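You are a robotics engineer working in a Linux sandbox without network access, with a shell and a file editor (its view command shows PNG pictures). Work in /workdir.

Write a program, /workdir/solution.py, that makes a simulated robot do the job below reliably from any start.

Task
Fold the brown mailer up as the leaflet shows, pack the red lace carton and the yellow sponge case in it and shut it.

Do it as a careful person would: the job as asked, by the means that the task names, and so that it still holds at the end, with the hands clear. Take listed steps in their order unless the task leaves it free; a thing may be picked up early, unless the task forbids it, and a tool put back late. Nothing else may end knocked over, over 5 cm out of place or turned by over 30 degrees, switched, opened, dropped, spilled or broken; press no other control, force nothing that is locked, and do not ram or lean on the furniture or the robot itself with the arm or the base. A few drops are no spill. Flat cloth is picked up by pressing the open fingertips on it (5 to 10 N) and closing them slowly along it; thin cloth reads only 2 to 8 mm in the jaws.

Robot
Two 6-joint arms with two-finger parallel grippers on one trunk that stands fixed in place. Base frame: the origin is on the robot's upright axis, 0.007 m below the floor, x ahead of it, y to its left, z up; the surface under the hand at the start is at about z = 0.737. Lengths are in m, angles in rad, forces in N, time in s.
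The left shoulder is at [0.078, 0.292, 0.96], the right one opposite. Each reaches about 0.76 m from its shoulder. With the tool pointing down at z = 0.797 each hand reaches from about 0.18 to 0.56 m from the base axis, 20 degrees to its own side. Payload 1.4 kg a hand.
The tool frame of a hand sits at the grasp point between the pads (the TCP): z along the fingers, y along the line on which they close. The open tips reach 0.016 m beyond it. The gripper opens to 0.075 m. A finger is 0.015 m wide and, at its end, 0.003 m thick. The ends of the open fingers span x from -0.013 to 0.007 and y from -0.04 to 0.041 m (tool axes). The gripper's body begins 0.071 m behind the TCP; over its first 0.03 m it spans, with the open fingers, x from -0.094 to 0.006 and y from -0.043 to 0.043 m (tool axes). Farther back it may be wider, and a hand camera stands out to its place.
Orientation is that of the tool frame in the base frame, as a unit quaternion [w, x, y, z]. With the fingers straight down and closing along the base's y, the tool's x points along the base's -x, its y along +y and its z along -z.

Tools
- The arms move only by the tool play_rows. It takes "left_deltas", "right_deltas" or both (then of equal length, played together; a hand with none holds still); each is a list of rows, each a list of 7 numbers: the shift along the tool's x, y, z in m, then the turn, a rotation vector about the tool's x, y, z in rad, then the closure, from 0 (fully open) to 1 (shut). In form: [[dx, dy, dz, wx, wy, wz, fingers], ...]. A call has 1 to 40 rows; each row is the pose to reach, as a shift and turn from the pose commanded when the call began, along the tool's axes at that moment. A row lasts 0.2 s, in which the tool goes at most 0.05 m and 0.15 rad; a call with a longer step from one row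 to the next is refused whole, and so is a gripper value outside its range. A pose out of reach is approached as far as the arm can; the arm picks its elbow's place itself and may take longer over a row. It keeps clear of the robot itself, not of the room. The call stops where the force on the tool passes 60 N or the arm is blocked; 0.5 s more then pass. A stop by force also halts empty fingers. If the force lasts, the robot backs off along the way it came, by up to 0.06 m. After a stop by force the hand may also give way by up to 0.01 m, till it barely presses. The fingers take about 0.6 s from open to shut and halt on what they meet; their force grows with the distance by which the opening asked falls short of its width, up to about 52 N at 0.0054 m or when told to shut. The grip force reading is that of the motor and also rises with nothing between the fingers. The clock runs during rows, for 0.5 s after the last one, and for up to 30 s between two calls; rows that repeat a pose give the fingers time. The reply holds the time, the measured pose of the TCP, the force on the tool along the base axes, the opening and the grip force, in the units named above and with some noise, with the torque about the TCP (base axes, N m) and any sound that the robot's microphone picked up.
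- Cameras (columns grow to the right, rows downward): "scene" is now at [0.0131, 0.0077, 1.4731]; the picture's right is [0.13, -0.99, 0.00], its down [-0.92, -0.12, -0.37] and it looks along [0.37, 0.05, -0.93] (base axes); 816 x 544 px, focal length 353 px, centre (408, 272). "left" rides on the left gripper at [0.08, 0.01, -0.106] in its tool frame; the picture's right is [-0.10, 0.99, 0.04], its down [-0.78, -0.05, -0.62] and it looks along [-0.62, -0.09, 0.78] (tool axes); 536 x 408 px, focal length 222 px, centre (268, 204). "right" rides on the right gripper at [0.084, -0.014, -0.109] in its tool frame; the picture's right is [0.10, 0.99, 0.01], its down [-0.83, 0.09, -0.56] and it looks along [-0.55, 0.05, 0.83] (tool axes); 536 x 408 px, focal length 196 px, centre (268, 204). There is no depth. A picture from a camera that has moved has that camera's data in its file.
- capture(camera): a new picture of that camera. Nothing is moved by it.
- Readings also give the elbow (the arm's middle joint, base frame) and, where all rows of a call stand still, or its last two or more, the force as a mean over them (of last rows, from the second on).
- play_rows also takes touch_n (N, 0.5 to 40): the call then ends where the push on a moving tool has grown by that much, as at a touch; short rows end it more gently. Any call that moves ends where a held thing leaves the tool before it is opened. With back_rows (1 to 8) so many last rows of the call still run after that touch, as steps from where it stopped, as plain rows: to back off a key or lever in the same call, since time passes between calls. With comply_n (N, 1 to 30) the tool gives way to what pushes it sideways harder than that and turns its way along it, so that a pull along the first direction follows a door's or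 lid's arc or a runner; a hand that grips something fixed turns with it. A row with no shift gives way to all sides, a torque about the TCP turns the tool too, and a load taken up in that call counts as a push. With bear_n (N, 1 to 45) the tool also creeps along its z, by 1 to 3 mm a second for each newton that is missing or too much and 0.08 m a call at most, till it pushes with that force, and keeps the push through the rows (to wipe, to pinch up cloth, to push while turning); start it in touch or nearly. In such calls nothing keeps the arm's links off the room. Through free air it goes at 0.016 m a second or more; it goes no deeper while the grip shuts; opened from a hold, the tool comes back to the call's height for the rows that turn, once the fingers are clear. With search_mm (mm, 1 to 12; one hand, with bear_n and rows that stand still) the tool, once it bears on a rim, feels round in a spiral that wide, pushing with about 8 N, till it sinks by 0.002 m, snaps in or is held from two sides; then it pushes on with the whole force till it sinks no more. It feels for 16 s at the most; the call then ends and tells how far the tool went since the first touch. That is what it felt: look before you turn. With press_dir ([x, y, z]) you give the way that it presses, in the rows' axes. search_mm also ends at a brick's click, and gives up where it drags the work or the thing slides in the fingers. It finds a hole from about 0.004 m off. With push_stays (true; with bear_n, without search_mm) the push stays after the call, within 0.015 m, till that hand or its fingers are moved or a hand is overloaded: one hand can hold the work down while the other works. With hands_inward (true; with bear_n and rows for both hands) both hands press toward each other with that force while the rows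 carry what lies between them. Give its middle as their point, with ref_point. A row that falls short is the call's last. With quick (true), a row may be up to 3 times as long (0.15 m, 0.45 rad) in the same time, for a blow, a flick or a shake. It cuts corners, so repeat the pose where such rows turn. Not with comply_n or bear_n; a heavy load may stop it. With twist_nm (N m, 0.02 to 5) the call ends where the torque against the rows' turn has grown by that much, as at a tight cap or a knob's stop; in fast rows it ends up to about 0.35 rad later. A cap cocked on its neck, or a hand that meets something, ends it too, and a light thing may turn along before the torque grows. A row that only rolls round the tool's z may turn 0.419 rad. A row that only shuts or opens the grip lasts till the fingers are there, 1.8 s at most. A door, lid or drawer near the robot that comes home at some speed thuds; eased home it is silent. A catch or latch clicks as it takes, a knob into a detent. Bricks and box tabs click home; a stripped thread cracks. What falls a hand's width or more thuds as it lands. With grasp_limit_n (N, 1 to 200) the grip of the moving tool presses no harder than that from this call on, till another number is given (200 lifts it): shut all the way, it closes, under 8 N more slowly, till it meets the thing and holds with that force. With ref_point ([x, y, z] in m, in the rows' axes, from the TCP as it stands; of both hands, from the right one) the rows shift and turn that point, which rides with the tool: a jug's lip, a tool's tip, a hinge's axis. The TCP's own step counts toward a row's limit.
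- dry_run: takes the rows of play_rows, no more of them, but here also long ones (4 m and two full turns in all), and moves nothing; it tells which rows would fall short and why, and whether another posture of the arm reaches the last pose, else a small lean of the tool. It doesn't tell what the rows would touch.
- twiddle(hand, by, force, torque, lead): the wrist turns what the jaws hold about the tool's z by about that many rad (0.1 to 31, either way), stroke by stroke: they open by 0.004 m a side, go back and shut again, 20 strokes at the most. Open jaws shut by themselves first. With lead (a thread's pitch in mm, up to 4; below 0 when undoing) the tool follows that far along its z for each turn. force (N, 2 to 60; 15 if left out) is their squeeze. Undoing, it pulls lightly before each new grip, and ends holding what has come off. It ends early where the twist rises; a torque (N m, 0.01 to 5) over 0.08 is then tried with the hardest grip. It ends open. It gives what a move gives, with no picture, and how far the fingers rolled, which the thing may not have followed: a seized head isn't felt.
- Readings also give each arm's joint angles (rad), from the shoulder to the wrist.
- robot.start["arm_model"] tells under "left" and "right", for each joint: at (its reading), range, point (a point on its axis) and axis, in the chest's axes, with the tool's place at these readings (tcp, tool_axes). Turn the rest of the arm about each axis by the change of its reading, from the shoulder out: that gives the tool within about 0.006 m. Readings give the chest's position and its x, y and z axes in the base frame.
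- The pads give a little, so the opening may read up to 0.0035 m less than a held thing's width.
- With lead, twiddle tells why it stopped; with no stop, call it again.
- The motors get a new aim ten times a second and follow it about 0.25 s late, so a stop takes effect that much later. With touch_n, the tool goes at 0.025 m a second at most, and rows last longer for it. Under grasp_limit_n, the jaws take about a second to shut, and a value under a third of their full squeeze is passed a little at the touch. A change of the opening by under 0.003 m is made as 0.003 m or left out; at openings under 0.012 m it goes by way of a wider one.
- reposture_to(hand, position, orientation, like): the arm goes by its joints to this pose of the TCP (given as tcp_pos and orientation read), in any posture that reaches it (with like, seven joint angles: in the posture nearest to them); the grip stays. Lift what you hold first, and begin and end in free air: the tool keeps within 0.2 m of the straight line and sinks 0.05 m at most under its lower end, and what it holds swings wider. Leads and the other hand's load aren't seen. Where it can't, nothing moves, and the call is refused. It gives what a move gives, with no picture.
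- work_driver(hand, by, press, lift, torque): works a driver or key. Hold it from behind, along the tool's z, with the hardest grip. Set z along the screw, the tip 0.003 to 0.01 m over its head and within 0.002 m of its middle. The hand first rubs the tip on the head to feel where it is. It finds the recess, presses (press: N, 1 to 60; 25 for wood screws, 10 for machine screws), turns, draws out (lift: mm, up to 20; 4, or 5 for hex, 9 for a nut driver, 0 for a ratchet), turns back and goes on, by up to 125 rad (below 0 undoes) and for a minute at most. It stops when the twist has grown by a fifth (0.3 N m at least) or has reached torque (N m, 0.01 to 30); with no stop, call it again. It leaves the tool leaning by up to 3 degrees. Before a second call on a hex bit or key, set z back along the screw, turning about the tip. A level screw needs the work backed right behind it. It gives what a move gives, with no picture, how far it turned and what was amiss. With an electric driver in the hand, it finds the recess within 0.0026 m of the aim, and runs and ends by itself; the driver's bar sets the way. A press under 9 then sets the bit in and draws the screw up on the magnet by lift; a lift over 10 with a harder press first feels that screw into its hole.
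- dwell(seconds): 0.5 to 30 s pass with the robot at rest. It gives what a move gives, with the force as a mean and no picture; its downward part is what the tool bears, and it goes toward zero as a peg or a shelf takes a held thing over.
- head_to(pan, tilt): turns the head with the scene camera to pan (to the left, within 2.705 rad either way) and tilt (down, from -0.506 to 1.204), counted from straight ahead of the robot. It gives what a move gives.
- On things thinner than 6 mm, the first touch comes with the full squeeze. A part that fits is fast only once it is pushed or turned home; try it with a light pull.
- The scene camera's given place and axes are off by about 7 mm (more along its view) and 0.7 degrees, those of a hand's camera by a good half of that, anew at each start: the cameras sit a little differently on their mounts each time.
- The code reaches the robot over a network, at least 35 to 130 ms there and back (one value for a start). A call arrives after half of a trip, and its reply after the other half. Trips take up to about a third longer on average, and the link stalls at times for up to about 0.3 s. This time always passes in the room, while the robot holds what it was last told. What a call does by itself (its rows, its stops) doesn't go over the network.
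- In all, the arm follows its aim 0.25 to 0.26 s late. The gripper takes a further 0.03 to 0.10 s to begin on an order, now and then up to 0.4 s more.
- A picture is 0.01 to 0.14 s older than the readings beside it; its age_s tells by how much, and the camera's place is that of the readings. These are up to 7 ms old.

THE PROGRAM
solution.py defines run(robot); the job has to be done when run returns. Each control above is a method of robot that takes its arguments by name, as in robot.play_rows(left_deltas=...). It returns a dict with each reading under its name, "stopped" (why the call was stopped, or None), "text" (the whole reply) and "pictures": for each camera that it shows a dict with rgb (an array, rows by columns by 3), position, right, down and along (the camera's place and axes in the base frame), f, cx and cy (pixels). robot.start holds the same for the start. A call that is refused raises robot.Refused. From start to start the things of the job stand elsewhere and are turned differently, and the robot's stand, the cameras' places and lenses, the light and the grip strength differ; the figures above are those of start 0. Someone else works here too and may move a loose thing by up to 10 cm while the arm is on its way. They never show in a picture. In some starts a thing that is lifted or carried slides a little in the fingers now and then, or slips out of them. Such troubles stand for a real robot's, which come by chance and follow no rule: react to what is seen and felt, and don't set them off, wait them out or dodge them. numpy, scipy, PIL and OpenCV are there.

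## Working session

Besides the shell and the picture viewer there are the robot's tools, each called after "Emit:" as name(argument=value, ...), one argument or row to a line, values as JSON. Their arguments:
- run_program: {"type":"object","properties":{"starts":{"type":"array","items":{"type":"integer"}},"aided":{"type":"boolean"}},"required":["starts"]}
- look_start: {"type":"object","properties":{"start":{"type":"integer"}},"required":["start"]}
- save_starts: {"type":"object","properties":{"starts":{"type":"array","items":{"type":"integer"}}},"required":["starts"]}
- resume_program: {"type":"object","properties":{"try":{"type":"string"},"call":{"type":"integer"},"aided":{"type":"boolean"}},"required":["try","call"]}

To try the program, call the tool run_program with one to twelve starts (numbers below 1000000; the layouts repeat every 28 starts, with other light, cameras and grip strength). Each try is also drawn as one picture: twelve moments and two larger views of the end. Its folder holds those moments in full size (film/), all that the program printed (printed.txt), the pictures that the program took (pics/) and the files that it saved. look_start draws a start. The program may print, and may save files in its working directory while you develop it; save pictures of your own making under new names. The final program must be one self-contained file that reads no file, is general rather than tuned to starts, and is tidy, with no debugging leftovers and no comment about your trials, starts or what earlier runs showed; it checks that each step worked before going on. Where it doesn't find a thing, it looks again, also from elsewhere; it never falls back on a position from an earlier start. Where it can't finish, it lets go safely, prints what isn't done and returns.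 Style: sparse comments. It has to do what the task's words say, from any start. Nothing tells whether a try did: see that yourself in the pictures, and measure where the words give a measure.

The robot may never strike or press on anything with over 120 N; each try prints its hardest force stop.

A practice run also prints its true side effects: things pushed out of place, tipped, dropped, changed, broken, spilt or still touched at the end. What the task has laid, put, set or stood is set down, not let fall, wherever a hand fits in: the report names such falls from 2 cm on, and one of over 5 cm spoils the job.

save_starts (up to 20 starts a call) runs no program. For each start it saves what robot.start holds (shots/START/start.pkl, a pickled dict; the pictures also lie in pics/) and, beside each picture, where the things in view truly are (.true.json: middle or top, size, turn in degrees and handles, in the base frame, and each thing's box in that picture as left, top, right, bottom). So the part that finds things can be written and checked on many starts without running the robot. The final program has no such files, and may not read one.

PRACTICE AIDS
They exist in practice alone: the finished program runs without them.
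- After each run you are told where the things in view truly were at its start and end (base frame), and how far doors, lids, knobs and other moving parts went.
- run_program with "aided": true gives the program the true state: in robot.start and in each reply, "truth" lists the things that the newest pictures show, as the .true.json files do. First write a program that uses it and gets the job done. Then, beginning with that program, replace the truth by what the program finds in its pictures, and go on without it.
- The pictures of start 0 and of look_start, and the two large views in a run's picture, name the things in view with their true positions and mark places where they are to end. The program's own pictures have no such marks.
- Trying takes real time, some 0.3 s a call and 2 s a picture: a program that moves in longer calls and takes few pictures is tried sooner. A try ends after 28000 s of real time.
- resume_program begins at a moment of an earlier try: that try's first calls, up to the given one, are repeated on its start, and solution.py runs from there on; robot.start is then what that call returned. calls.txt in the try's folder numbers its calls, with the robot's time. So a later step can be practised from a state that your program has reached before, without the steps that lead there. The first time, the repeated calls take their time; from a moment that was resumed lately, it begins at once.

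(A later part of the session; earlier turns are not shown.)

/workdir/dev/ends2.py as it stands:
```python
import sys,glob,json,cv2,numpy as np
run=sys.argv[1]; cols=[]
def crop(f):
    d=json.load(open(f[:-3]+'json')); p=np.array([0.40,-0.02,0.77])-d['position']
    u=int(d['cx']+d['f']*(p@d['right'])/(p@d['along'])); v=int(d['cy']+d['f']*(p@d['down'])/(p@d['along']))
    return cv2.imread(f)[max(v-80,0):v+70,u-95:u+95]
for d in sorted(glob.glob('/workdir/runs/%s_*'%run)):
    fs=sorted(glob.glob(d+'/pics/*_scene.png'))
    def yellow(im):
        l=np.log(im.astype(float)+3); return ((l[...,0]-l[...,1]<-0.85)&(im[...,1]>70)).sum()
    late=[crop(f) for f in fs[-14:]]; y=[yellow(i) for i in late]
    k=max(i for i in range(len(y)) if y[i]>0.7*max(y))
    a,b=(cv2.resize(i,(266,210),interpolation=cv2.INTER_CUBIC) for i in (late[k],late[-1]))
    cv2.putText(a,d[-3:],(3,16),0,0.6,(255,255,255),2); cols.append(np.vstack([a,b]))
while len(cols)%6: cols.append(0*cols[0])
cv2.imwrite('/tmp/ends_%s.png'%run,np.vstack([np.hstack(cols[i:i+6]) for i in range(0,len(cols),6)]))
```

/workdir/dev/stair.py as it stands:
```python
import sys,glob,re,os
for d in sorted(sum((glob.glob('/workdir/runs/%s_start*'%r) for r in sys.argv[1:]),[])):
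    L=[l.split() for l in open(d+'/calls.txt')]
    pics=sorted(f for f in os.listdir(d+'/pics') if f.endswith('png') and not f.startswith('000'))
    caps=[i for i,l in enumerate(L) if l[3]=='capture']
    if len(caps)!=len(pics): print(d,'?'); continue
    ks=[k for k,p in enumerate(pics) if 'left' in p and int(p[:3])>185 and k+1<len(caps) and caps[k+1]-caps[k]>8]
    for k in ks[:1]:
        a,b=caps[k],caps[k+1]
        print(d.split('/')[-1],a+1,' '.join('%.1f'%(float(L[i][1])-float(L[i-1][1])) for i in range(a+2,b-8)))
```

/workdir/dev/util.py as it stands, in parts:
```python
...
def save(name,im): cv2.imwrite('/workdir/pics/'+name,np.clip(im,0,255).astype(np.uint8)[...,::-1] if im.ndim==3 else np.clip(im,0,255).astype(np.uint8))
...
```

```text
truly, at the start (base frame, m): brown mailer middle [0.36, -0.061, 0.74], turned -104.0 degrees; red lace carton middle [0.372, 0.286, 0.747], turned 100.0 degrees; brown mailer inside top [0.364, -0.062, 0.741], turned -104.0 degrees; yellow sponge case middle [0.391, -0.431, 0.747], turned -21.0 degrees; brown mailer left front ear middle [0.298, 0.093, 0.74], turned to -0.0 degrees (shut 90.0, open 0.0); brown mailer front wall middle [0.265, -0.038, 0.74], turned to 0.0 degrees (shut 90.0, open 0.0); brown mailer left outer wall middle [0.393, 0.075, 0.74], turned to 0.0 degrees (shut 90.0, open 0.0); brown mailer left wall top middle [0.401, 0.109, 0.74], turned to 0.0 degrees (shut 90.0, open 0.0); brown mailer left inner wall middle [0.409, 0.143, 0.74], turned to 0.0 degrees (shut 90.0, open 0.0); brown mailer left back ear middle [0.486, 0.048, 0.74], turned to 0.0 degrees (shut 90.0, open 0.0); brown mailer right front ear middle [0.234, -0.169, 0.74], turned to -0.0 degrees (shut 90.0, open 0.0); brown mailer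 back wall middle [0.455, -0.084, 0.74], turned to -0.0 degrees (shut 90.0, open 0.0); brown mailer right outer wall middle [0.327, -0.197, 0.74], turned to 0.0 degrees (shut 90.0, open 0.0); brown mailer right wall top middle [0.319, -0.231, 0.74], turned to 0.0 degrees (shut 90.0, open 0.0); brown mailer right back ear middle [0.422, -0.214, 0.74], turned to 0.0 degrees (shut 90.0, open 0.0); brown mailer right inner wall middle [0.311, -0.264, 0.74], turned to 0.0 degrees (shut 90.0, open 0.0)
truly, at the end (base frame, m): red lace carton middle [0.41, 0.006, 0.75], turned -179.0 degrees; brown mailer right wall top middle [0.403, -0.139, 0.803], turned to 91.1 degrees (shut 90.0, open 0.0); brown mailer right outer wall middle [0.403, -0.142, 0.772], turned to 89.6 degrees (shut 90.0, open 0.0); brown mailer right inner wall middle [0.403, -0.135, 0.772], turned to 88.2 degrees (shut 90.0, open 0.0); brown mailer right lid wing middle [0.403, -0.131, 0.777], turned to 89.1 degrees (shut 90.0, open 0.0); brown mailer left wall top middle [0.401, 0.071, 0.803], turned to 93.5 degrees (shut 90.0, open 0.0); brown mailer left outer wall middle [0.401, 0.075, 0.772], turned to 89.6 degrees (shut 90.0, open 0.0); brown mailer left inner wall middle [0.401, 0.068, 0.772], turned to 85.8 degrees (shut 90.0, open 0.0); brown mailer left lid wing middle [0.4, 0.064, 0.777], turned to 89.0 degrees (shut 90.0, open 0.0); brown mailer lid middle [0.402, -0.034, 0.801], turned to 90.9 degrees (shut 90.0, open 0.0); brown mailer front wall middle [0.335, -0.035, 0.771], turned to 89.2 degrees (shut 90.0, open 0.0); lace stud middle [0.631, 0.24, 0.755], turned -85.0 degrees; lace holder middle [0.654, 0.327, 0.745], turned -85.0 degrees; orange elastic lace middle [0.662, 0.243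, 0.755]; brown mailer back wall middle [0.468, -0.033, 0.772], turned to 91.2 degrees (shut 90.0, open 0.0)
truly, parts that move: brown mailer left front ear turns from 90 (shut) to 0 (open) degrees: -0 at the start, -41.4 to 149.2 on the way, 89.6 at the end; brown mailer front wall turns from 90 (shut) to 0 (open) degrees: 0 at the start, 0 to 150.1 on the way, 89.2 at the end; brown mailer left outer wall turns from 90 (shut) to 0 (open) degrees: 0 at the start, -0.1 to 90.4 on the way, 89.6 at the end; brown mailer left wall top turns from 90 (shut) to 0 (open) degrees: 0 at the start, 0 to 98.8 on the way, 93.5 at the end; brown mailer left inner wall turns from 90 (shut) to 0 (open) degrees: 0 at the start, 0 to 111.3 on the way, 85.8 at the end; brown mailer left back ear turns from 90 (shut) to 0 (open) degrees: 0 at the start, 0 to 149.2 on the way, 89.6 at the end; brown mailer right front ear turns from 90 (shut) to 0 (open) degrees: -0 at the start, -41.4 to 147.4 on the way, 89.6 at the end; brown mailer back wall turns from 90 (shut) to 0 (open) degrees: -0 at the start, -0 to 91.2 on the way, 91.2 at the end

start 380: the program ran to its end; ended at 631 s after 278 calls; force stops 0; side effects: none; picture: runs/168_start380/film.png
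truly, at the start (base frame, m): brown mailer middle [0.379, -0.124, 0.729], turned -99.0 degrees; red lace carton middle [0.346, 0.31, 0.736], turned 36.0 degrees; brown mailer inside top [0.383, -0.124, 0.73], turned -99.0 degrees; yellow sponge case middle [0.463, -0.389, 0.736], turned -132.0 degrees; brown mailer left front ear middle [0.304, 0.025, 0.729], turned to -0.0 degrees (shut 90.0, open 0.0); brown mailer right wall top middle [0.352, -0.296, 0.729], turned to 0.0 degrees (shut 90.0, open 0.0); brown mailer right inner wall middle [0.346, -0.33, 0.729], turned to 0.0 degrees (shut 90.0, open 0.0); brown mailer right outer wall middle [0.357, -0.262, 0.729], turned to 0.0 degrees (shut 90.0, open 0.0); brown mailer left wall top middle [0.406, 0.049, 0.729], turned to 0.0 degrees (shut 90.0, open 0.0); brown mailer left outer wall middle [0.401, 0.015, 0.729], turned to 0.0 degrees (shut 90.0, open 0.0); brown mailer left inner wall middle [0.412, 0.083, 0.729], turned to 0.0 degrees (shut 90.0, open 0.0); brown mailer right front ear middle [0.262, -0.242, 0.729], turned to -0.0 degrees (shut 90.0, open 0.0); brown mailer front wall middle [0.282, -0.108, 0.729], turned to 0.0 degrees (shut 90.0, open 0.0); brown mailer right back ear middle [0.454, -0.272, 0.729], turned to 0.0 degrees (shut 90.0, open 0.0); brown mailer left back ear middle [0.496, -0.005, 0.729], turned to 0.0 degrees (shut 90.0, open 0.0); brown mailer back wall middle [0.476, -0.139, 0.729], turned to -0.0 degrees (shut 90.0, open 0.0)
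truly, at the end (base frame, m): red lace carton middle [0.407, 0.035, 0.739], turned -2.0 degrees; brown mailer right wall top middle [0.395, -0.111, 0.792], turned to 90.8 degrees (shut 90.0, open 0.0); brown mailer left wall top middle [0.398, 0.1, 0.792], turned to 89.6 degrees (shut 90.0, open 0.0); brown mailer right outer wall middle [0.395, -0.114, 0.761], turned to 89.6 degrees (shut 90.0, open 0.0); brown mailer left outer wall middle [0.398, 0.103, 0.761], turned to 89.6 degrees (shut 90.0, open 0.0); brown mailer right inner wall middle [0.395, -0.107, 0.761], turned to 88.5 degrees (shut 90.0, open 0.0); brown mailer right lid wing middle [0.395, -0.103, 0.766], turned to 89.1 degrees (shut 90.0, open 0.0); brown mailer left inner wall middle [0.398, 0.096, 0.761], turned to 89.7 degrees (shut 90.0, open 0.0); lace stud middle [0.653, 0.284, 0.744], turned -86.0 degrees; brown mailer lid middle [0.397, -0.005, 0.79], turned to 90.8 degrees (shut 90.0, open 0.0); lace stud middle [0.656, 0.242, 0.744], turned -86.0 degrees; brown mailer front wall middle [0.33, -0.004, 0.76], turned to 89.2 degrees (shut 90.0, open 0.0); lace holder middle [0.681, 0.328, 0.734], turned -86.0 degrees
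truly, parts that move: brown mailer left front ear turns from 90 (shut) to 0 (open) degrees: -0 at the start, -27.9 to 149.1 on the way, 90 at the end; brown mailer right wall top turns from 90 (shut) to 0 (open) degrees: 0 at the start, 0 to 99.1 on the way, 90.8 at the end; brown mailer right inner wall turns from 90 (shut) to 0 (open) degrees: 0 at the start, 0 to 111 on the way, 88.5 at the end; brown mailer right outer wall turns from 90 (shut) to 0 (open) degrees: 0 at the start, 0 to 90.4 on the way, 89.6 at the end; brown mailer left wall top turns from 90 (shut) to 0 (open) degrees: 0 at the start, 0 to 96.4 on the way, 89.6 at the end; brown mailer left outer wall turns from 90 (shut) to 0 (open) degrees: 0 at the start, -0.2 to 90.4 on the way, 89.6 at the end; brown mailer left inner wall turns from 90 (shut) to 0 (open) degrees: 0 at the start, 0 to 111.1 on the way, 89.7 at the end; brown mailer right front ear turns from 90 (shut) to 0 (open) degrees: -0 at the start, -27.9 to 147.6 on the way, 89.6 at the end

start 381: the program ran to its end; ended at 640 s after 286 calls; force stops 0; side effects: none; picture: runs/168_start381/film.png
truly, at the start (base frame, m): brown mailer middle [0.39, -0.028, 0.736], turned -96.0 degrees; red lace carton middle [0.543, 0.359, 0.743], turned 129.0 degrees; brown mailer inside top [0.394, -0.028, 0.737], turned -96.0 degrees; yellow sponge case middle [0.342, -0.357, 0.743], turned 151.0 degrees; brown mailer right wall top middle [0.372, -0.202, 0.736], turned to 0.0 degrees (shut 90.0, open 0.0); brown mailer right outer wall middle [0.376, -0.167, 0.736], turned to 0.0 degrees (shut 90.0, open 0.0); brown mailer right inner wall middle [0.369, -0.236, 0.736], turned to 0.0 degrees (shut 90.0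, open 0.0); brown mailer right front ear middle [0.28, -0.152, 0.736], turned to -0.0 degrees (shut 90.0, open 0.0); brown mailer left front ear middle [0.307, 0.116, 0.736], turned to -0.0 degrees (shut 90.0, open 0.0); brown mailer right back ear middle [0.472, -0.171, 0.736], turned to 0.0 degrees (shut 90.0, open 0.0); brown mailer left wall top middle [0.407, 0.146, 0.736], turned to 0.0 degrees (shut 90.0, open 0.0); brown mailer left outer wall middle [0.404, 0.112, 0.736], turned to 0.0 degrees (shut 90.0, open 0.0); brown mailer left inner wall middle [0.41, 0.18, 0.736], turned to 0.0 degrees (shut 90.0, open 0.0); brown mailer front wall middle [0.292, -0.018, 0.736], turned to 0.0 degrees (shut 90.0, open 0.0); brown mailer back wall middle [0.487, -0.037, 0.736], turned to -0.0 degrees (shut 90.0, open 0.0); brown mailer right lid wing middle [0.573, -0.167, 0.736], turned to 0.0 degrees (shut 90.0, open 0.0)
truly, at the end (base frame, m): brown mailer left wall top middle [0.4, 0.107, 0.799], turned to 90.9 degrees (shut 90.0, open 0.0); brown mailer right wall top middle [0.413, -0.103, 0.799], turned to 90.2 degrees (shut 90.0, open 0.0); brown mailer left outer wall middle [0.4, 0.11, 0.767], turned to 89.6 degrees (shut 90.0, open 0.0); brown mailer left inner wall middle [0.4, 0.103, 0.767], turned to 88.4 degrees (shut 90.0, open 0.0); brown mailer left lid wing middle [0.4, 0.099, 0.773], turned to 89.1 degrees (shut 90.0, open 0.0); brown mailer right outer wall middle [0.413, -0.106, 0.767], turned to 89.6 degrees (shut 90.0, open 0.0); brown mailer right inner wall middle [0.412, -0.099, 0.768], turned to 89.1 degrees (shut 90.0, open 0.0); brown mailer right lid wing middle [0.412, -0.095, 0.773], turned to 89.1 degrees (shut 90.0, open 0.0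); red t-shirt middle [0.668, -0.388, 0.766], its own corners (two of the hem, then the upper outer ends) [[0.589, -0.384, 0.736], [0.661, -0.383, 0.735], [0.706, -0.491, 0.735], [0.622, -0.306, 0.735]], the middle of its top edge [0.748, -0.42, 0.739], 20% lying open; brown mailer lid middle [0.407, 0.002, 0.796], turned to 90.9 degrees (shut 90.0, open 0.0); brown mailer front wall middle [0.339, -0.002, 0.767], turned to 89.2 degrees (shut 90.0, open 0.0)
truly, parts that move: brown mailer right wall top turns from 90 (shut) to 0 (open) degrees: 0 at the start, 0 to 99.1 on the way, 90.2 at the end; brown mailer right outer wall turns from 90 (shut) to 0 (open) degrees: 0 at the start, 0 to 90.3 on the way, 89.6 at the end; brown mailer right inner wall turns from 90 (shut) to 0 (open) degrees: 0 at the start, 0 to 109.5 on the way, 89.1 at the end; brown mailer right front ear turns from 90 (shut) to 0 (open) degrees: -0 at the start, -29.3 to 147.5 on the way, 90 at the end; brown mailer left front ear turns from 90 (shut) to 0 (open) degrees: -0 at the start, -29.3 to 148.9 on the way, 89.6 at the end; brown mailer right back ear turns from 90 (shut) to 0 (open) degrees: 0 at the start, 0 to 146.3 on the way, 89.6 at the end; brown mailer left wall top turns from 90 (shut) to 0 (open) degrees: 0 at the start, 0 to 99.3 on the way, 90.9 at the end; brown mailer left outer wall turns from 90 (shut) to 0 (open) degrees: 0 at the start, -0.2 to 90.3 on the way, 89.6 at the end

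start 382: the program ran to its end; ended at 737 s after 341 calls; force stops 0; side effects: none; picture: runs/168_start382/film.png
truly, at the start (base frame, m): brown mailer middle [0.41, -0.029, 0.739], turned -85.0 degrees; red lace carton middle [0.387, 0.351, 0.747], turned -153.0 degrees; brown mailer inside top [0.414, -0.029, 0.741], turned -85.0 degrees; yellow sponge case middle [0.389, -0.376, 0.747], turned 29.0 degrees; brown mailer right front ear middle [0.325, -0.172, 0.739], turned to -0.0 degrees (shut 90.0, open 0.0); brown mailer right outer wall middle [0.421, -0.169, 0.739], turned to 0.0 degrees (shut 90.0, open 0.0); brown mailer right wall top middle [0.424, -0.204, 0.739], turned to 0.0 degrees (shut 90.0, open 0.0); brown mailer right inner wall middle [0.427, -0.238, 0.739], turned to 0.0 degrees (shut 90.0, open 0.0); brown mailer front wall middle [0.312, -0.037, 0.739], turned to 0.0 degrees (shut 90.0, open 0.0); brown mailer left front ear middle [0.302, 0.097, 0.739], turned to -0.0 degrees (shut 90.0, open 0.0); brown mailer right back ear middle [0.517, -0.156, 0.739], turned to 0.0 degrees (shut 90.0, open 0.0); brown mailer left outer wall middle [0.398, 0.11, 0.739], turned to 0.0 degrees (shut 90.0, open 0.0); brown mailer back wall middle [0.508, -0.021, 0.739], turned to -0.0 degrees (shut 90.0, open 0.0); brown mailer left wall top middle [0.395, 0.145, 0.739], turned to 0.0 degrees (shut 90.0, open 0.0); brown mailer left inner wall middle [0.393, 0.179, 0.739], turned to 0.0 degrees (shut 90.0, open 0.0); brown mailer right lid wing middle [0.615, -0.133, 0.739], turned to 0.0 degrees (shut 90.0, open 0.0)
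truly, at the end (base frame, m): red lace carton middle [0.4, 0.021, 0.75], turned -180.0 degrees; brown mailer right wall top middle [0.391, -0.124, 0.802], turned to 91.3 degrees (shut 90.0, open 0.0); brown mailer right outer wall middle [0.391, -0.128, 0.771], turned to 89.6 degrees (shut 90.0, open 0.0); brown mailer right inner wall middle [0.391, -0.12, 0.771], turned to 88.0 degrees (shut 90.0, open 0.0); brown mailer right lid wing middle [0.391, -0.116, 0.776], turned to 89.1 degrees (shut 90.0, open 0.0); brown mailer left wall top middle [0.39, 0.086, 0.802], turned to 90.0 degrees (shut 90.0, open 0.0); brown mailer left outer wall middle [0.39, 0.09, 0.771], turned to 89.6 degrees (shut 90.0, open 0.0); brown mailer left inner wall middle [0.39, 0.082, 0.771], turned to 89.3 degrees (shut 90.0, open 0.0); lace stud middle [0.649, 0.373, 0.754], turned -91.0 degrees; lace stud middle [0.65, 0.415, 0.754], turned -91.0 degrees; lace stud middle [0.648, 0.331, 0.754], turned -91.0 degrees; lace stud middle [0.651, 0.457, 0.754], turned -91.0 degrees; lace stud middle [0.647, 0.289, 0.754], turned -91.0 degrees; brown mailer lid middle [0.391, -0.019, 0.8], turned to 91.0 degrees (shut 90.0, open 0.0); brown mailer front wall middle [0.323, -0.019, 0.77], turned to 89.2 degrees (shut 90.0, open 0.0); red t-shirt middle [0.689, -0.379, 0.77], its own corners (two of the hem, then the upper outer ends) [[0.61, -0.381, 0.739], [0.682, -0.375, 0.739], [0.735, -0.478, 0.739], [0.636, -0.301, 0.739]], the middle of its top edge [0.772, -0.403, 0.743], 20% lying open
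truly, parts that move: brown mailer right front ear turns from 90 (shut) to 0 (open) degrees: -0 at the start, -36 to 147.1 on the way, 89.6 at the end; brown mailer right outer wall turns from 90 (shut) to 0 (open) degrees: 0 at the start, -0.2 to 90.4 on the way, 89.6 at the end; brown mailer right wall top turns from 90 (shut) to 0 (open) degrees: 0 at the start, 0 to 99.2 on the way, 91.3 at the end; brown mailer right inner wall turns from 90 (shut) to 0 (open) degrees: 0 at the start, 0 to 110.8 on the way, 88 at the end; brown mailer front wall turns from 90 (shut) to 0 (open) degrees: 0 at the start, 0 to 148.8 on the way, 89.2 at the end; brown mailer left front ear turns from 90 (shut) to 0 (open) degrees: -0 at the start, -36 to 148.2 on the way, 89.6 at the end; brown mailer right back ear turns from 90 (shut) to 0 (open) degrees: 0 at the start, 0 to 149.3 on the way, 89.6 at the end; brown mailer left outer wall turns from 90 (shut) to 0 (open) degrees: 0 at the start, -0.2 to 90.4 on the way, 89.6 at the end
```

```bash
cd /workdir && for s in $(seq 371 382); do echo "$s: $(cat runs/168_start$s/printed.txt | tr '\n' '|')  pics: $(ls runs/168_start$s/pics/*.png 2>/dev/null| wc -l)"; done; python3 dev/ends2.py 168; python3 dev/stair.py 168 | head -40; ls runs/168_start371
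```

```text
371:   pics: 64
372:   pics: 68
373:   pics: 61
374:   pics: 62
375:   pics: 60
376:   pics: 61
377:   pics: 60
378:   pics: 61
379:   pics: 60
380:   pics: 60
381:   pics: 61
382:   pics: 61
168_start371 189 2.2 1.2 1.2 1.2 0.8 2.6 1.2 1.6 1.0
168_start372 183 
168_start373 188 2.2 1.3 1.2 1.2 0.9 2.2 1.2 1.7 1.0
168_start374 178 2.2 1.2 1.3 1.2 0.8 2.4 1.1 1.6 1.0
168_start375 186 2.2 1.2 1.2 1.2 0.8 2.8 1.2 1.6 1.0
168_start376 180 2.2 1.1 1.2 1.1 0.8 2.7 1.3 1.6 0.9
168_start377 176 2.1 1.2 1.2 1.1 0.8 2.6 1.2 1.7 1.0
168_start378 181 2.2 1.2 1.2 1.2 0.8 2.4 1.2 1.6 0.9
168_start379 180 2.2 1.2 1.1 1.2 0.8 2.8 1.1 1.6 1.0
168_start380 174 2.2 1.2 1.2 1.3 0.8 1.8 1.2 1.6 1.1
168_start381 182 2.2 1.2 1.2 1.2 0.9 2.9 1.2 1.6 1.0
168_start382 237 2.1 1.2 1.2 1.1 0.8 2.2 1.3 1.6 1.0
calls.txt
film
film.png
pics
printed.txt
solution.py
```

View /tmp/ends_168.png

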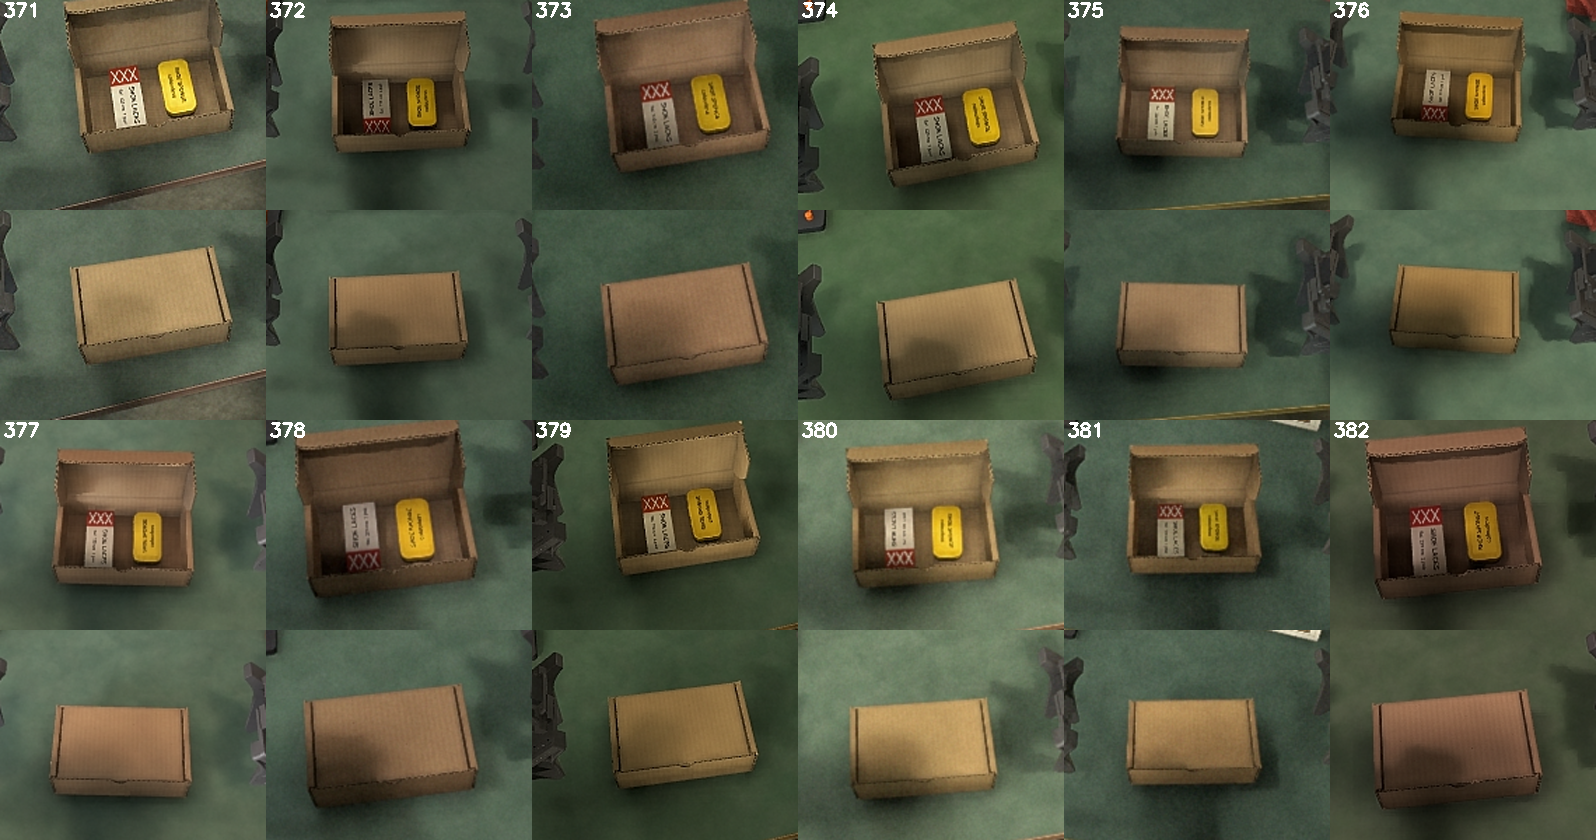

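```bash
cd /workdir && for s in 375 371 372 382; do echo "== $s"; ls runs/168_start$s/pics/*.png | xargs -n1 basename | sed 's/.png//' | tr '\n' ' '; echo; done; sed -n 176,262p runs/168_start372/calls.txt | cut -c1-150
```

```text
== 375
000_left 000_right 000_scene 002_scene 004_left 005_right 008_left 009_right 011_left 012_right 015_left 016_right 018_left 019_right 022_scene 035_left 044_scene 046_scene 047_scene 056_scene 057_scene 070_right 078_scene 079_scene 093_scene 099_scene 105_scene 108_scene 109_scene 125_scene 136_scene 138_left 142_right 144_scene 145_scene 149_scene 181_scene 215_scene 216_scene 219_left 239_scene 240_scene 243_scene 244_scene 247_right 266_scene 267_scene 268_scene 279_scene 280_scene 290_scene 291_scene 302_scene 304_scene 308_right 317_scene 319_right 323_scene 325_right 326_right 
== 371
000_left 000_right 000_scene 002_scene 004_left 005_right 008_left 009_right 011_left 012_right 015_left 016_right 018_left 019_right 022_scene 035_left 044_scene 046_scene 047_scene 056_scene 057_scene 070_right 078_scene 079_scene 093_scene 099_scene 105_scene 111_scene 114_scene 115_scene 131_scene 142_scene 144_left 147_right 150_scene 151_scene 155_scene 183_scene 217_scene 218_scene 221_left 241_scene 242_scene 245_scene 246_scene 249_right 275_scene 276_scene 279_right 298_scene 299_scene 300_scene 311_scene 312_scene 322_scene 323_scene 334_scene 336_scene 340_right 349_scene 351_right 355_scene 357_right 358_right 
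== 372
000_left 000_right 000_scene 002_scene 004_left 005_right 008_left 009_right 011_left 012_right 015_left 016_right 018_left 019_right 022_scene 035_right 044_scene 046_scene 047_scene 056_scene 057_scene 070_left 078_scene 079_scene 093_scene 099_scene 105_scene 108_scene 109_scene 117_scene 132_scene 143_scene 145_left 148_right 151_scene 152_scene 156_scene 181_scene 211_scene 212_scene 215_left 224_left 231_scene 232_scene 235_left 256_scene 257_scene 260_scene 261_scene 264_right 277_scene 278_scene 281_right 300_scene 301_scene 302_scene 313_scene 314_scene 324_scene 325_scene 336_scene 338_scene 342_right 351_scene 353_right 357_scene 359_right 360_right 
== 382
000_left 000_right 000_scene 002_scene 004_left 005_right 008_left 009_right 011_left 012_right 015_left 016_right 018_left 019_right 022_scene 035_left 044_scene 046_scene 047_scene 056_scene 057_scene 070_right 078_scene 079_scene 093_scene 099_scene 105_scene 108_scene 109_scene 125_scene 136_scene 138_left 142_right 144_scene 145_scene 149_scene 177_scene 240_scene 270_scene 271_scene 274_left 294_scene 295_scene 298_scene 299_scene 302_right 321_scene 322_scene 323_scene 333_scene 334_scene 344_scene 345_scene 356_scene 358_scene 362_right 371_scene 373_right 377_scene 379_right 380_right 
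176 406.8 s play_rows
177 408.5 s play_rows
178 410.3 s play_rows
179 410.3 s capture
180 410.4 s capture
181 412.8 s play_rows
182 416.2 s play_rows
183 416.2 s capture
184 417.4 s play_rows
185 419.6 s play_rows
186 420.7 s play_rows
187 421.7 s play_rows
188 422.9 s play_rows
189 423.6 s play_rows
190 425.3 s play_rows
191 427.2 s play_rows
192 427.3 s capture
193 428.7 s play_rows
194 430.0 s play_rows
195 437.0 s play_rows
196 438.8 s play_rows
197 440.6 s play_rows
198 440.6 s capture
199 440.8 s capture
200 443.1 s play_rows
201 445.8 s play_rows
202 445.9 s capture
203 447.1 s play_rows
204 449.2 s play_rows
205 450.4 s play_rows
206 451.6 s play_rows
207 452.7 s play_rows
208 453.5 s play_rows
209 455.6 s play_rows
210 456.8 s play_rows
211 458.4 s play_rows
212 459.4 s play_rows
213 460.3 s play_rows
214 461.1 s play_rows
215 462.8 s play_rows
216 463.7 s play_rows
217 465.1 s play_rows
218 466.7 s play_rows
219 473.5 s play_rows
220 475.3 s play_rows
221 477.1 s play_rows
222 477.1 s capture
223 477.3 s capture
224 478.6 s play_rows
225 479.4 s play_rows
226 479.4 s capture
227 479.5 s capture
228 481.4 s play_rows
229 482.8 s play_rows
230 482.9 s capture
231 484.0 s play_rows
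232 486.2 s play_rows
233 487.4 s play_rows
234 488.7 s play_rows
235 489.5 s play_rows
236 491.4 s play_rows
237 492.6 s play_rows
238 494.0 s play_rows
239 495.5 s play_rows
240 499.8 s play_rows
241 501.5 s play_rows
242 503.5 s play_rows
243 503.5 s capture
244 503.6 s capture
245 506.0 s play_rows
246 507.4 s play_rows
247 507.4 s capture
248 508.6 s play_rows
249 510.8 s play_rows
250 511.9 s play_rows
251 513.3 s play_rows
252 514.1 s play_rows
253 515.2 s play_rows
254 516.6 s play_rows
255 518.2 s play_rows
256 519.1 s play_rows
257 520.1 s play_rows
258 521.0 s play_rows
259 521.8 s play_rows
260 523.4 s play_rows
261 524.9 s play_rows
262 529.1 s play_rows
```

```bash
cd /workdir && grep -n "def \|^class " solution.py | sed -n 1,200p | awk -F: '{printf "%s:%s; ", $1, $2}' | sed 's/    def //g; s/(self[^;]*;/;/g' | cut -c1-5000; echo; ls src
```

```text
21:class Failed(Exception); 25:def sind(a); 29:def cosd(a); 33:def unit(v); 37:def rot(v); 41:def rotvec(R); 45:def pose(p=(0, 0, 0), R=np.eye(3)); 51:def inv(T); 55:def apply(T, points); 59:def planar(x, y, z, yaw); 63:def nudged(T, twist); 68:def between(A, B); 83:def joints_for(hand, T); 102:def joint_margin(q); 106:def chain(hand, q); 122:def within_reach(hand, T); 135:def error_basis(hand, q); 140:turns(a, p); 143:shifts(a); 164:def give(hand, tip, force, contact=(0, 0, 0)); 176:def mirrored(half); 180:def make_panels(); 214:def panel_poses(folds); 222:def panel_pose(name, folds); 226:def make_edge_samples(spacing=5); 240:def hangs_on(name, crease); 248:def in_polygon(outline, xy); 256:def first_hit(poses, eye, points); 270:def camera_reading(picture); 275:def sample(image, uv); 279:def filled(shape, polygons); 286:class View; 287:__init__; 296:project; 300:shows; 304:class Plan; 307:__init__; 314:lay; 317:cells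; 321:cover; 325:class World; 334:__init__; 346:reset; 351:expect; 354:loosen; 359:box; 363:folds; 366:true_tcp; 369:command_for; 375:camera; 389:outline; 409:slopes; 421:find_edges; 436:observe; 458:surfaces; 468:past_fingers; 475:over_table; 485:see_table; 495:plan; 499:polygons; 503:search; 517:likeliest; 526:learn_hues; 534:free_place; 546:    cost(goal); 556:find_item; 591:def aim(spin=0, to_x=0, to_y=0); 596:def sided(hand, T); 600:def lean(degrees); 605:def polar(radius, angle, behind=0); 610:def touching(point, normal, R); 616:def shifted(waypoint, by); 620:def tcp_reading(reply, hand); 625:class Arms; 628:__init__; 634:target; 637:tip; 640:width; 643:force; 646:move; 667:play; 708:def ear_distance(hand, box); 712:def ear_slant(hand, box); 717:def astride(lid, tuck, gap=0, radius=41, ahead=0); 726:def best_grasp(hand, place, box); 728:merit(option); 742:class Job; 743:__init__; 751:near; 755:view; 759:go; 762:go_both; 774:tip; 777:target; 780:park; 783:straight; 788:leave; 789:    way_out(hand); 798:survey; 820:measure; 824:find_blank; 840:calibrate; 857:press; 861:pry; 866:    pad(radius, angle, z, force=(0, 0, 0)); 877:fold_back_ear; 894:pinch_back_ear; 898:    holding(angle, tipping=np.eye(4), opening=0, above=0); 908:check_grip; 912:square_up; 936:start_walls; 938:    tipped(angle); 941:    slant_and_top(wall); 970:crease; 972:    finger(point, angle, push=0); 982:see_front; 988:fold_front; 1001:front_ears_out; 1013:turn_front_ears; 1014:    holding(angle, opening=0, above=0); 1037:raise_back; 1042:roll_side; 1044:    fingers(point, tilt, opening=0, to_y=30); 1048:    rising(angle, out=0); 1052:    over(angle, outer=90, gap=0); 1084:gather_ears; 1091:see_side; 1096:squeeze_side; 1106:click_tabs; 1108:    bearing(opening, push); 1111:    bear(opening, push, **options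); 1137:first_side; 1158:second_side; 1168:find_item; 1181:is_packed; 1185:carry; 1189:close_gently; 1194:pick; 1221:set_down; 1233:pack; 1254:pinch; 1260:release; 1266:crease_wing; 1267:    finger(angle, radius=45, push=4, gap=1.5); 1279:fold_wing; 1292:handier; 1296:see_tuck; 1302:bend_tuck; 1303:    holding(lid, tuck); 1323:see_lid; 1331:steady; 1338:raise_lid; 1340:    under(angle, gap=0); 1352:held_up; 1355:tuck_in; 1357:    closing(angle, push=0); 1387:find_lid; 1397:looks_shut; 1401:shut_lid; 1421:succeeds; 1429:let_go; 1434:look_around; 1439:back_off; 1450:attempt; 1459:steps; 1476:def run(robot); 

a_geom.py
b_model.py
c_world.py
d_motion.py
e_job.py
f_fold.py
g_pack.py
h_close.py
i_run.py
j_main.txt
z_dev.py
```

```bash
cd /workdir && sed -n 1166,1253p solution.py; sed -n 1419,1487p solution.py; python3 - <<'E'
from PIL import Image, ImageDraw
rows=[('371',['241_scene','249_right','275_scene','279_right','298_scene']),('372',['215_left','224_left','231_scene','235_left','256_scene']),('372',['260_scene','264_right','277_scene','281_right','300_scene']),('382',['145_scene','149_scene','177_scene','240_scene','270_scene'])]
W,H=400,280
im=Image.new('RGB',(W*5,H*4))
for r,(s,ns) in enumerate(rows):
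    for c,n in enumerate(ns):
        p=Image.open(f'runs/168_start{s}/pics/{n}.png').convert('RGB')
        if 'scene' in n: p=p.crop((130,80,730,480))
        p=p.resize((W,H)); ImageDraw.Draw(p).text((4,4),s+' '+n,fill='white'); im.paste(p,(c*W,r*H))
im.save('/tmp/rep_168.png')
E
```

```text
        self.leave(*HANDS)

    def find_item(self, item):
        """Looks from several places, in the end also for the case's grey underside."""
        table = pose((400, 0, self.world.box[2, 3]))
        for self.world.upturned in (False, True):
            for x, y, z in ((320, 205, 960), (470, 330, 930), (250, 330, 950)):
                for hand, s in SIDE.items():
                    self.arms.move(AHEAD, {hand: [((s * x, y, z), aim(0, 0, 15), 0)]}, 220, grasp_limit_n=200)
                for camera in ("scene", *HANDS):
                    place = self.world.find_item(self.view(camera), item, table, 560)
                    if place is not None:
                        return place
        raise Failed(f"the {item} is nowhere in view")

    def is_packed(self, item, place):
        corners = [(x * ITEMS[item][0] / 2, y * ITEMS[item][1] / 2, 0) for x in (-1, 1) for y in (-1, 1)]
        return (abs(apply(inv(self.world.box) @ place, corners) - (0, 10, 0))[:, :2] < (88, 72)).all()

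    def carry(self, hand, stations, speed=150, settle=0, **options):
        path = [(T[:3, 3] + (0, 0, up), T[:3, :3], opening) for T, up, opening in stations]
        self.arms.move(np.eye(4), {hand: path}, speed, settle, **options)

    def close_gently(self, hand, grasp, opening):
        """The jaws move by 3 mm at the least: only the end of one such step meets the carton."""
        self.carry(hand, [(grasp, 0, opening + 3)], settle=1, grasp_limit_n=200)
        self.carry(hand, [(grasp, 0, self.arms.width(hand) - 2.8)], settle=2, grasp_limit_n=1)

    def pick(self, hand, item, place, misses):
        """Lifts the item and gives the fingers' slant."""
        self.carry(hand, [(pose(place[:3, 3], self.arms.target(hand)[:3, :3]), 160, MAX_OPENING)], 200)
        for _ in range(3):
            self.carry(hand, [(best_grasp(hand, place, self.world.box)[1], 80, MAX_OPENING)], 200, 2)
            seen = self.world.find_item(self.view(hand), item, place, 130)
            if seen is None and not misses:
                return None
            was, place = place, place if seen is None else seen
            if np.linalg.norm(between(was, place)[:3]) < 25:
                break
        slant, grasp = best_grasp(hand, place, self.world.box)
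        width = ITEMS[item][0 if self.world.item_width > 36 else 2]
        self.carry(hand, [(grasp, 40, MAX_OPENING), (grasp, 22, MAX_OPENING)], 100)
        self.carry(hand, [(grasp, 0, MAX_OPENING)], 15, touch_n=12 + 8 * self.failures)
        for opening in width - SQUEEZE[item] - np.r_[0:3:0.5, 3.5, 5, 6.5]:
            self.carry(hand, [(grasp, 0, width + 12)], settle=1)
            if item == "carton":
                self.close_gently(hand, grasp, opening)
            else:
                self.carry(hand, [(grasp, 0, opening)], settle=1)
            if self.arms.reply[hand + "_gripper_force"] > 1.8:
                self.carry(hand, [(grasp, 15, self.arms.opening[hand])], 100)
                return slant
        self.carry(hand, [(grasp, 0, MAX_OPENING), (grasp, 40, MAX_OPENING)], 100)
        return None

    def set_down(self, hand, item, path, R):
        """Carries the item along the path, as long as it stays in the fingers, and lets go."""
        width = self.arms.opening[hand]
        for p in path:
            self.arms.slipped = False
            self.go(hand, [(p, R, width)], 120 if p[2] > 15 else 40)
            if self.arms.slipped and p[2] > 18:
                if self.world.find_item(self.view(hand), item, pose(self.arms.tip(hand)[:3, 3] - (0, 0, 8)), 20) is None:
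                    break
        self.go(hand, [(p, R, width + 14)], settle=2)
        self.go(hand, [((p[0], p[1] - 15, 100), R, width + 14)], 100)

    def pack(self, item):
        place, misses = np.eye(4), 0
        for _ in range(7):
            was, place = place, self.find_item(item)
            misses = min(misses + 1, 3) if np.linalg.norm(between(was, place)[:3]) < 20 else 0
            self.survey()
            if self.is_packed(item, place):
                return
            hand = "right" if (inv(self.world.box) @ place)[0, 3] > 0 else "left"
            slant = self.pick(hand, item, place, misses)
            x, y, _ = self.tip(hand)[:3, 3]
            if slant == PACKING_SLANT:
                back = 66 - ITEMS[item][1] / 2
                over = [(x, y, 85)] if x < 200 else [(190, -10, 25), (160, -10, 85)]
                down = [(40, 0, 85), (40, 5, 55), (40, 5, 18), (40, back, 15), (40, back, 9)]
                self.set_down(hand, item, over + down, aim(0, 0, slant))
            elif slant is not None:
                self.set_down(hand, item, [(250, 0, 25), (250, 0, 7)], aim(0, 0, slant))
            self.leave(*HANDS)
        raise Failed(f"the {item} could not be put in")

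            raise Failed("the lid does not stay shut")

    def succeeds(self, action, *arguments):
        try:
            action(*arguments)
            return True
        except (Failed, self.robot.Refused) as trouble:
            self.trouble = trouble
            return False

    def let_go(self, hand):
        width, T = self.arms.width(hand), self.tip(hand)
        retreat = np.clip(130 - T[0, 3], 30, 150) if T[0, 2] < -0.5 else 30
        self.release(hand, min(width + 45, MAX_OPENING) if width > 0.9 else 0, retreat)

    def look_around(self):
        self.park(*HANDS)
        self.survey(reach=240)
        self.leave(*HANDS)

    def back_off(self):
        """Lets go and takes both hands clear."""
        for _ in range(3):
            self.succeeds(self.go_both, {h: [(T[:3, 3], T[:3, :3], self.arms.opening[h])]
                                         for h in HANDS for T in [self.tip(h)]})
            hands = sorted(HANDS, key=self.arms.width, reverse=True)
            if all([self.succeeds(action, hand) for action in (self.let_go, self.leave) for hand in hands]):
                break
        if self.lost:
            self.succeeds(self.look_around)

    def attempt(self, step, *arguments):
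        """Tries a step a few times; gives what went wrong, if it never worked."""
        for self.failures in range(4):
            if self.succeeds(step, *arguments):
                return None
            trouble = self.trouble
            self.back_off()
        return trouble

    def steps(self):
        return [("find the mailer", self.find_blank),
                ("calibrate the hands", self.calibrate),
                ("fold one back ear", lambda: self.fold_back_ear(self.lead)),
                ("square the blank up", self.square_up),
                ("fold the other back ear", lambda: self.fold_back_ear(OTHER[self.lead])),
                ("raise the back wall", self.start_walls),
                ("raise the front wall", self.fold_front),
                ("turn the front ears in", self.turn_front_ears),
                ("lock one side wall", self.first_side),
                ("lock the other side wall", self.second_side),
                *[(f"pack the {item}", self.pack, item) for item in ITEMS],
                *[(f"fold the {h} wing", self.fold_wing, h) for h in HANDS],
                ("bend the tuck", self.bend_tuck),
                ("shut the lid", self.shut_lid)]


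def run(robot):
    job = Job(robot)
    steps = job.steps()
    for done, (name, *step) in enumerate(steps):
        trouble = job.attempt(*step)
        if trouble:
            print(f"Could not {name}: {trouble}.")
            print("Not done:", "; ".join(left for left, *_ in steps[done:]))
            break
    if "crack" in job.arms.heard:
        print("Something cracked in the fingers; it may be spoilt.")
    job.succeeds(job.park, *HANDS)
```

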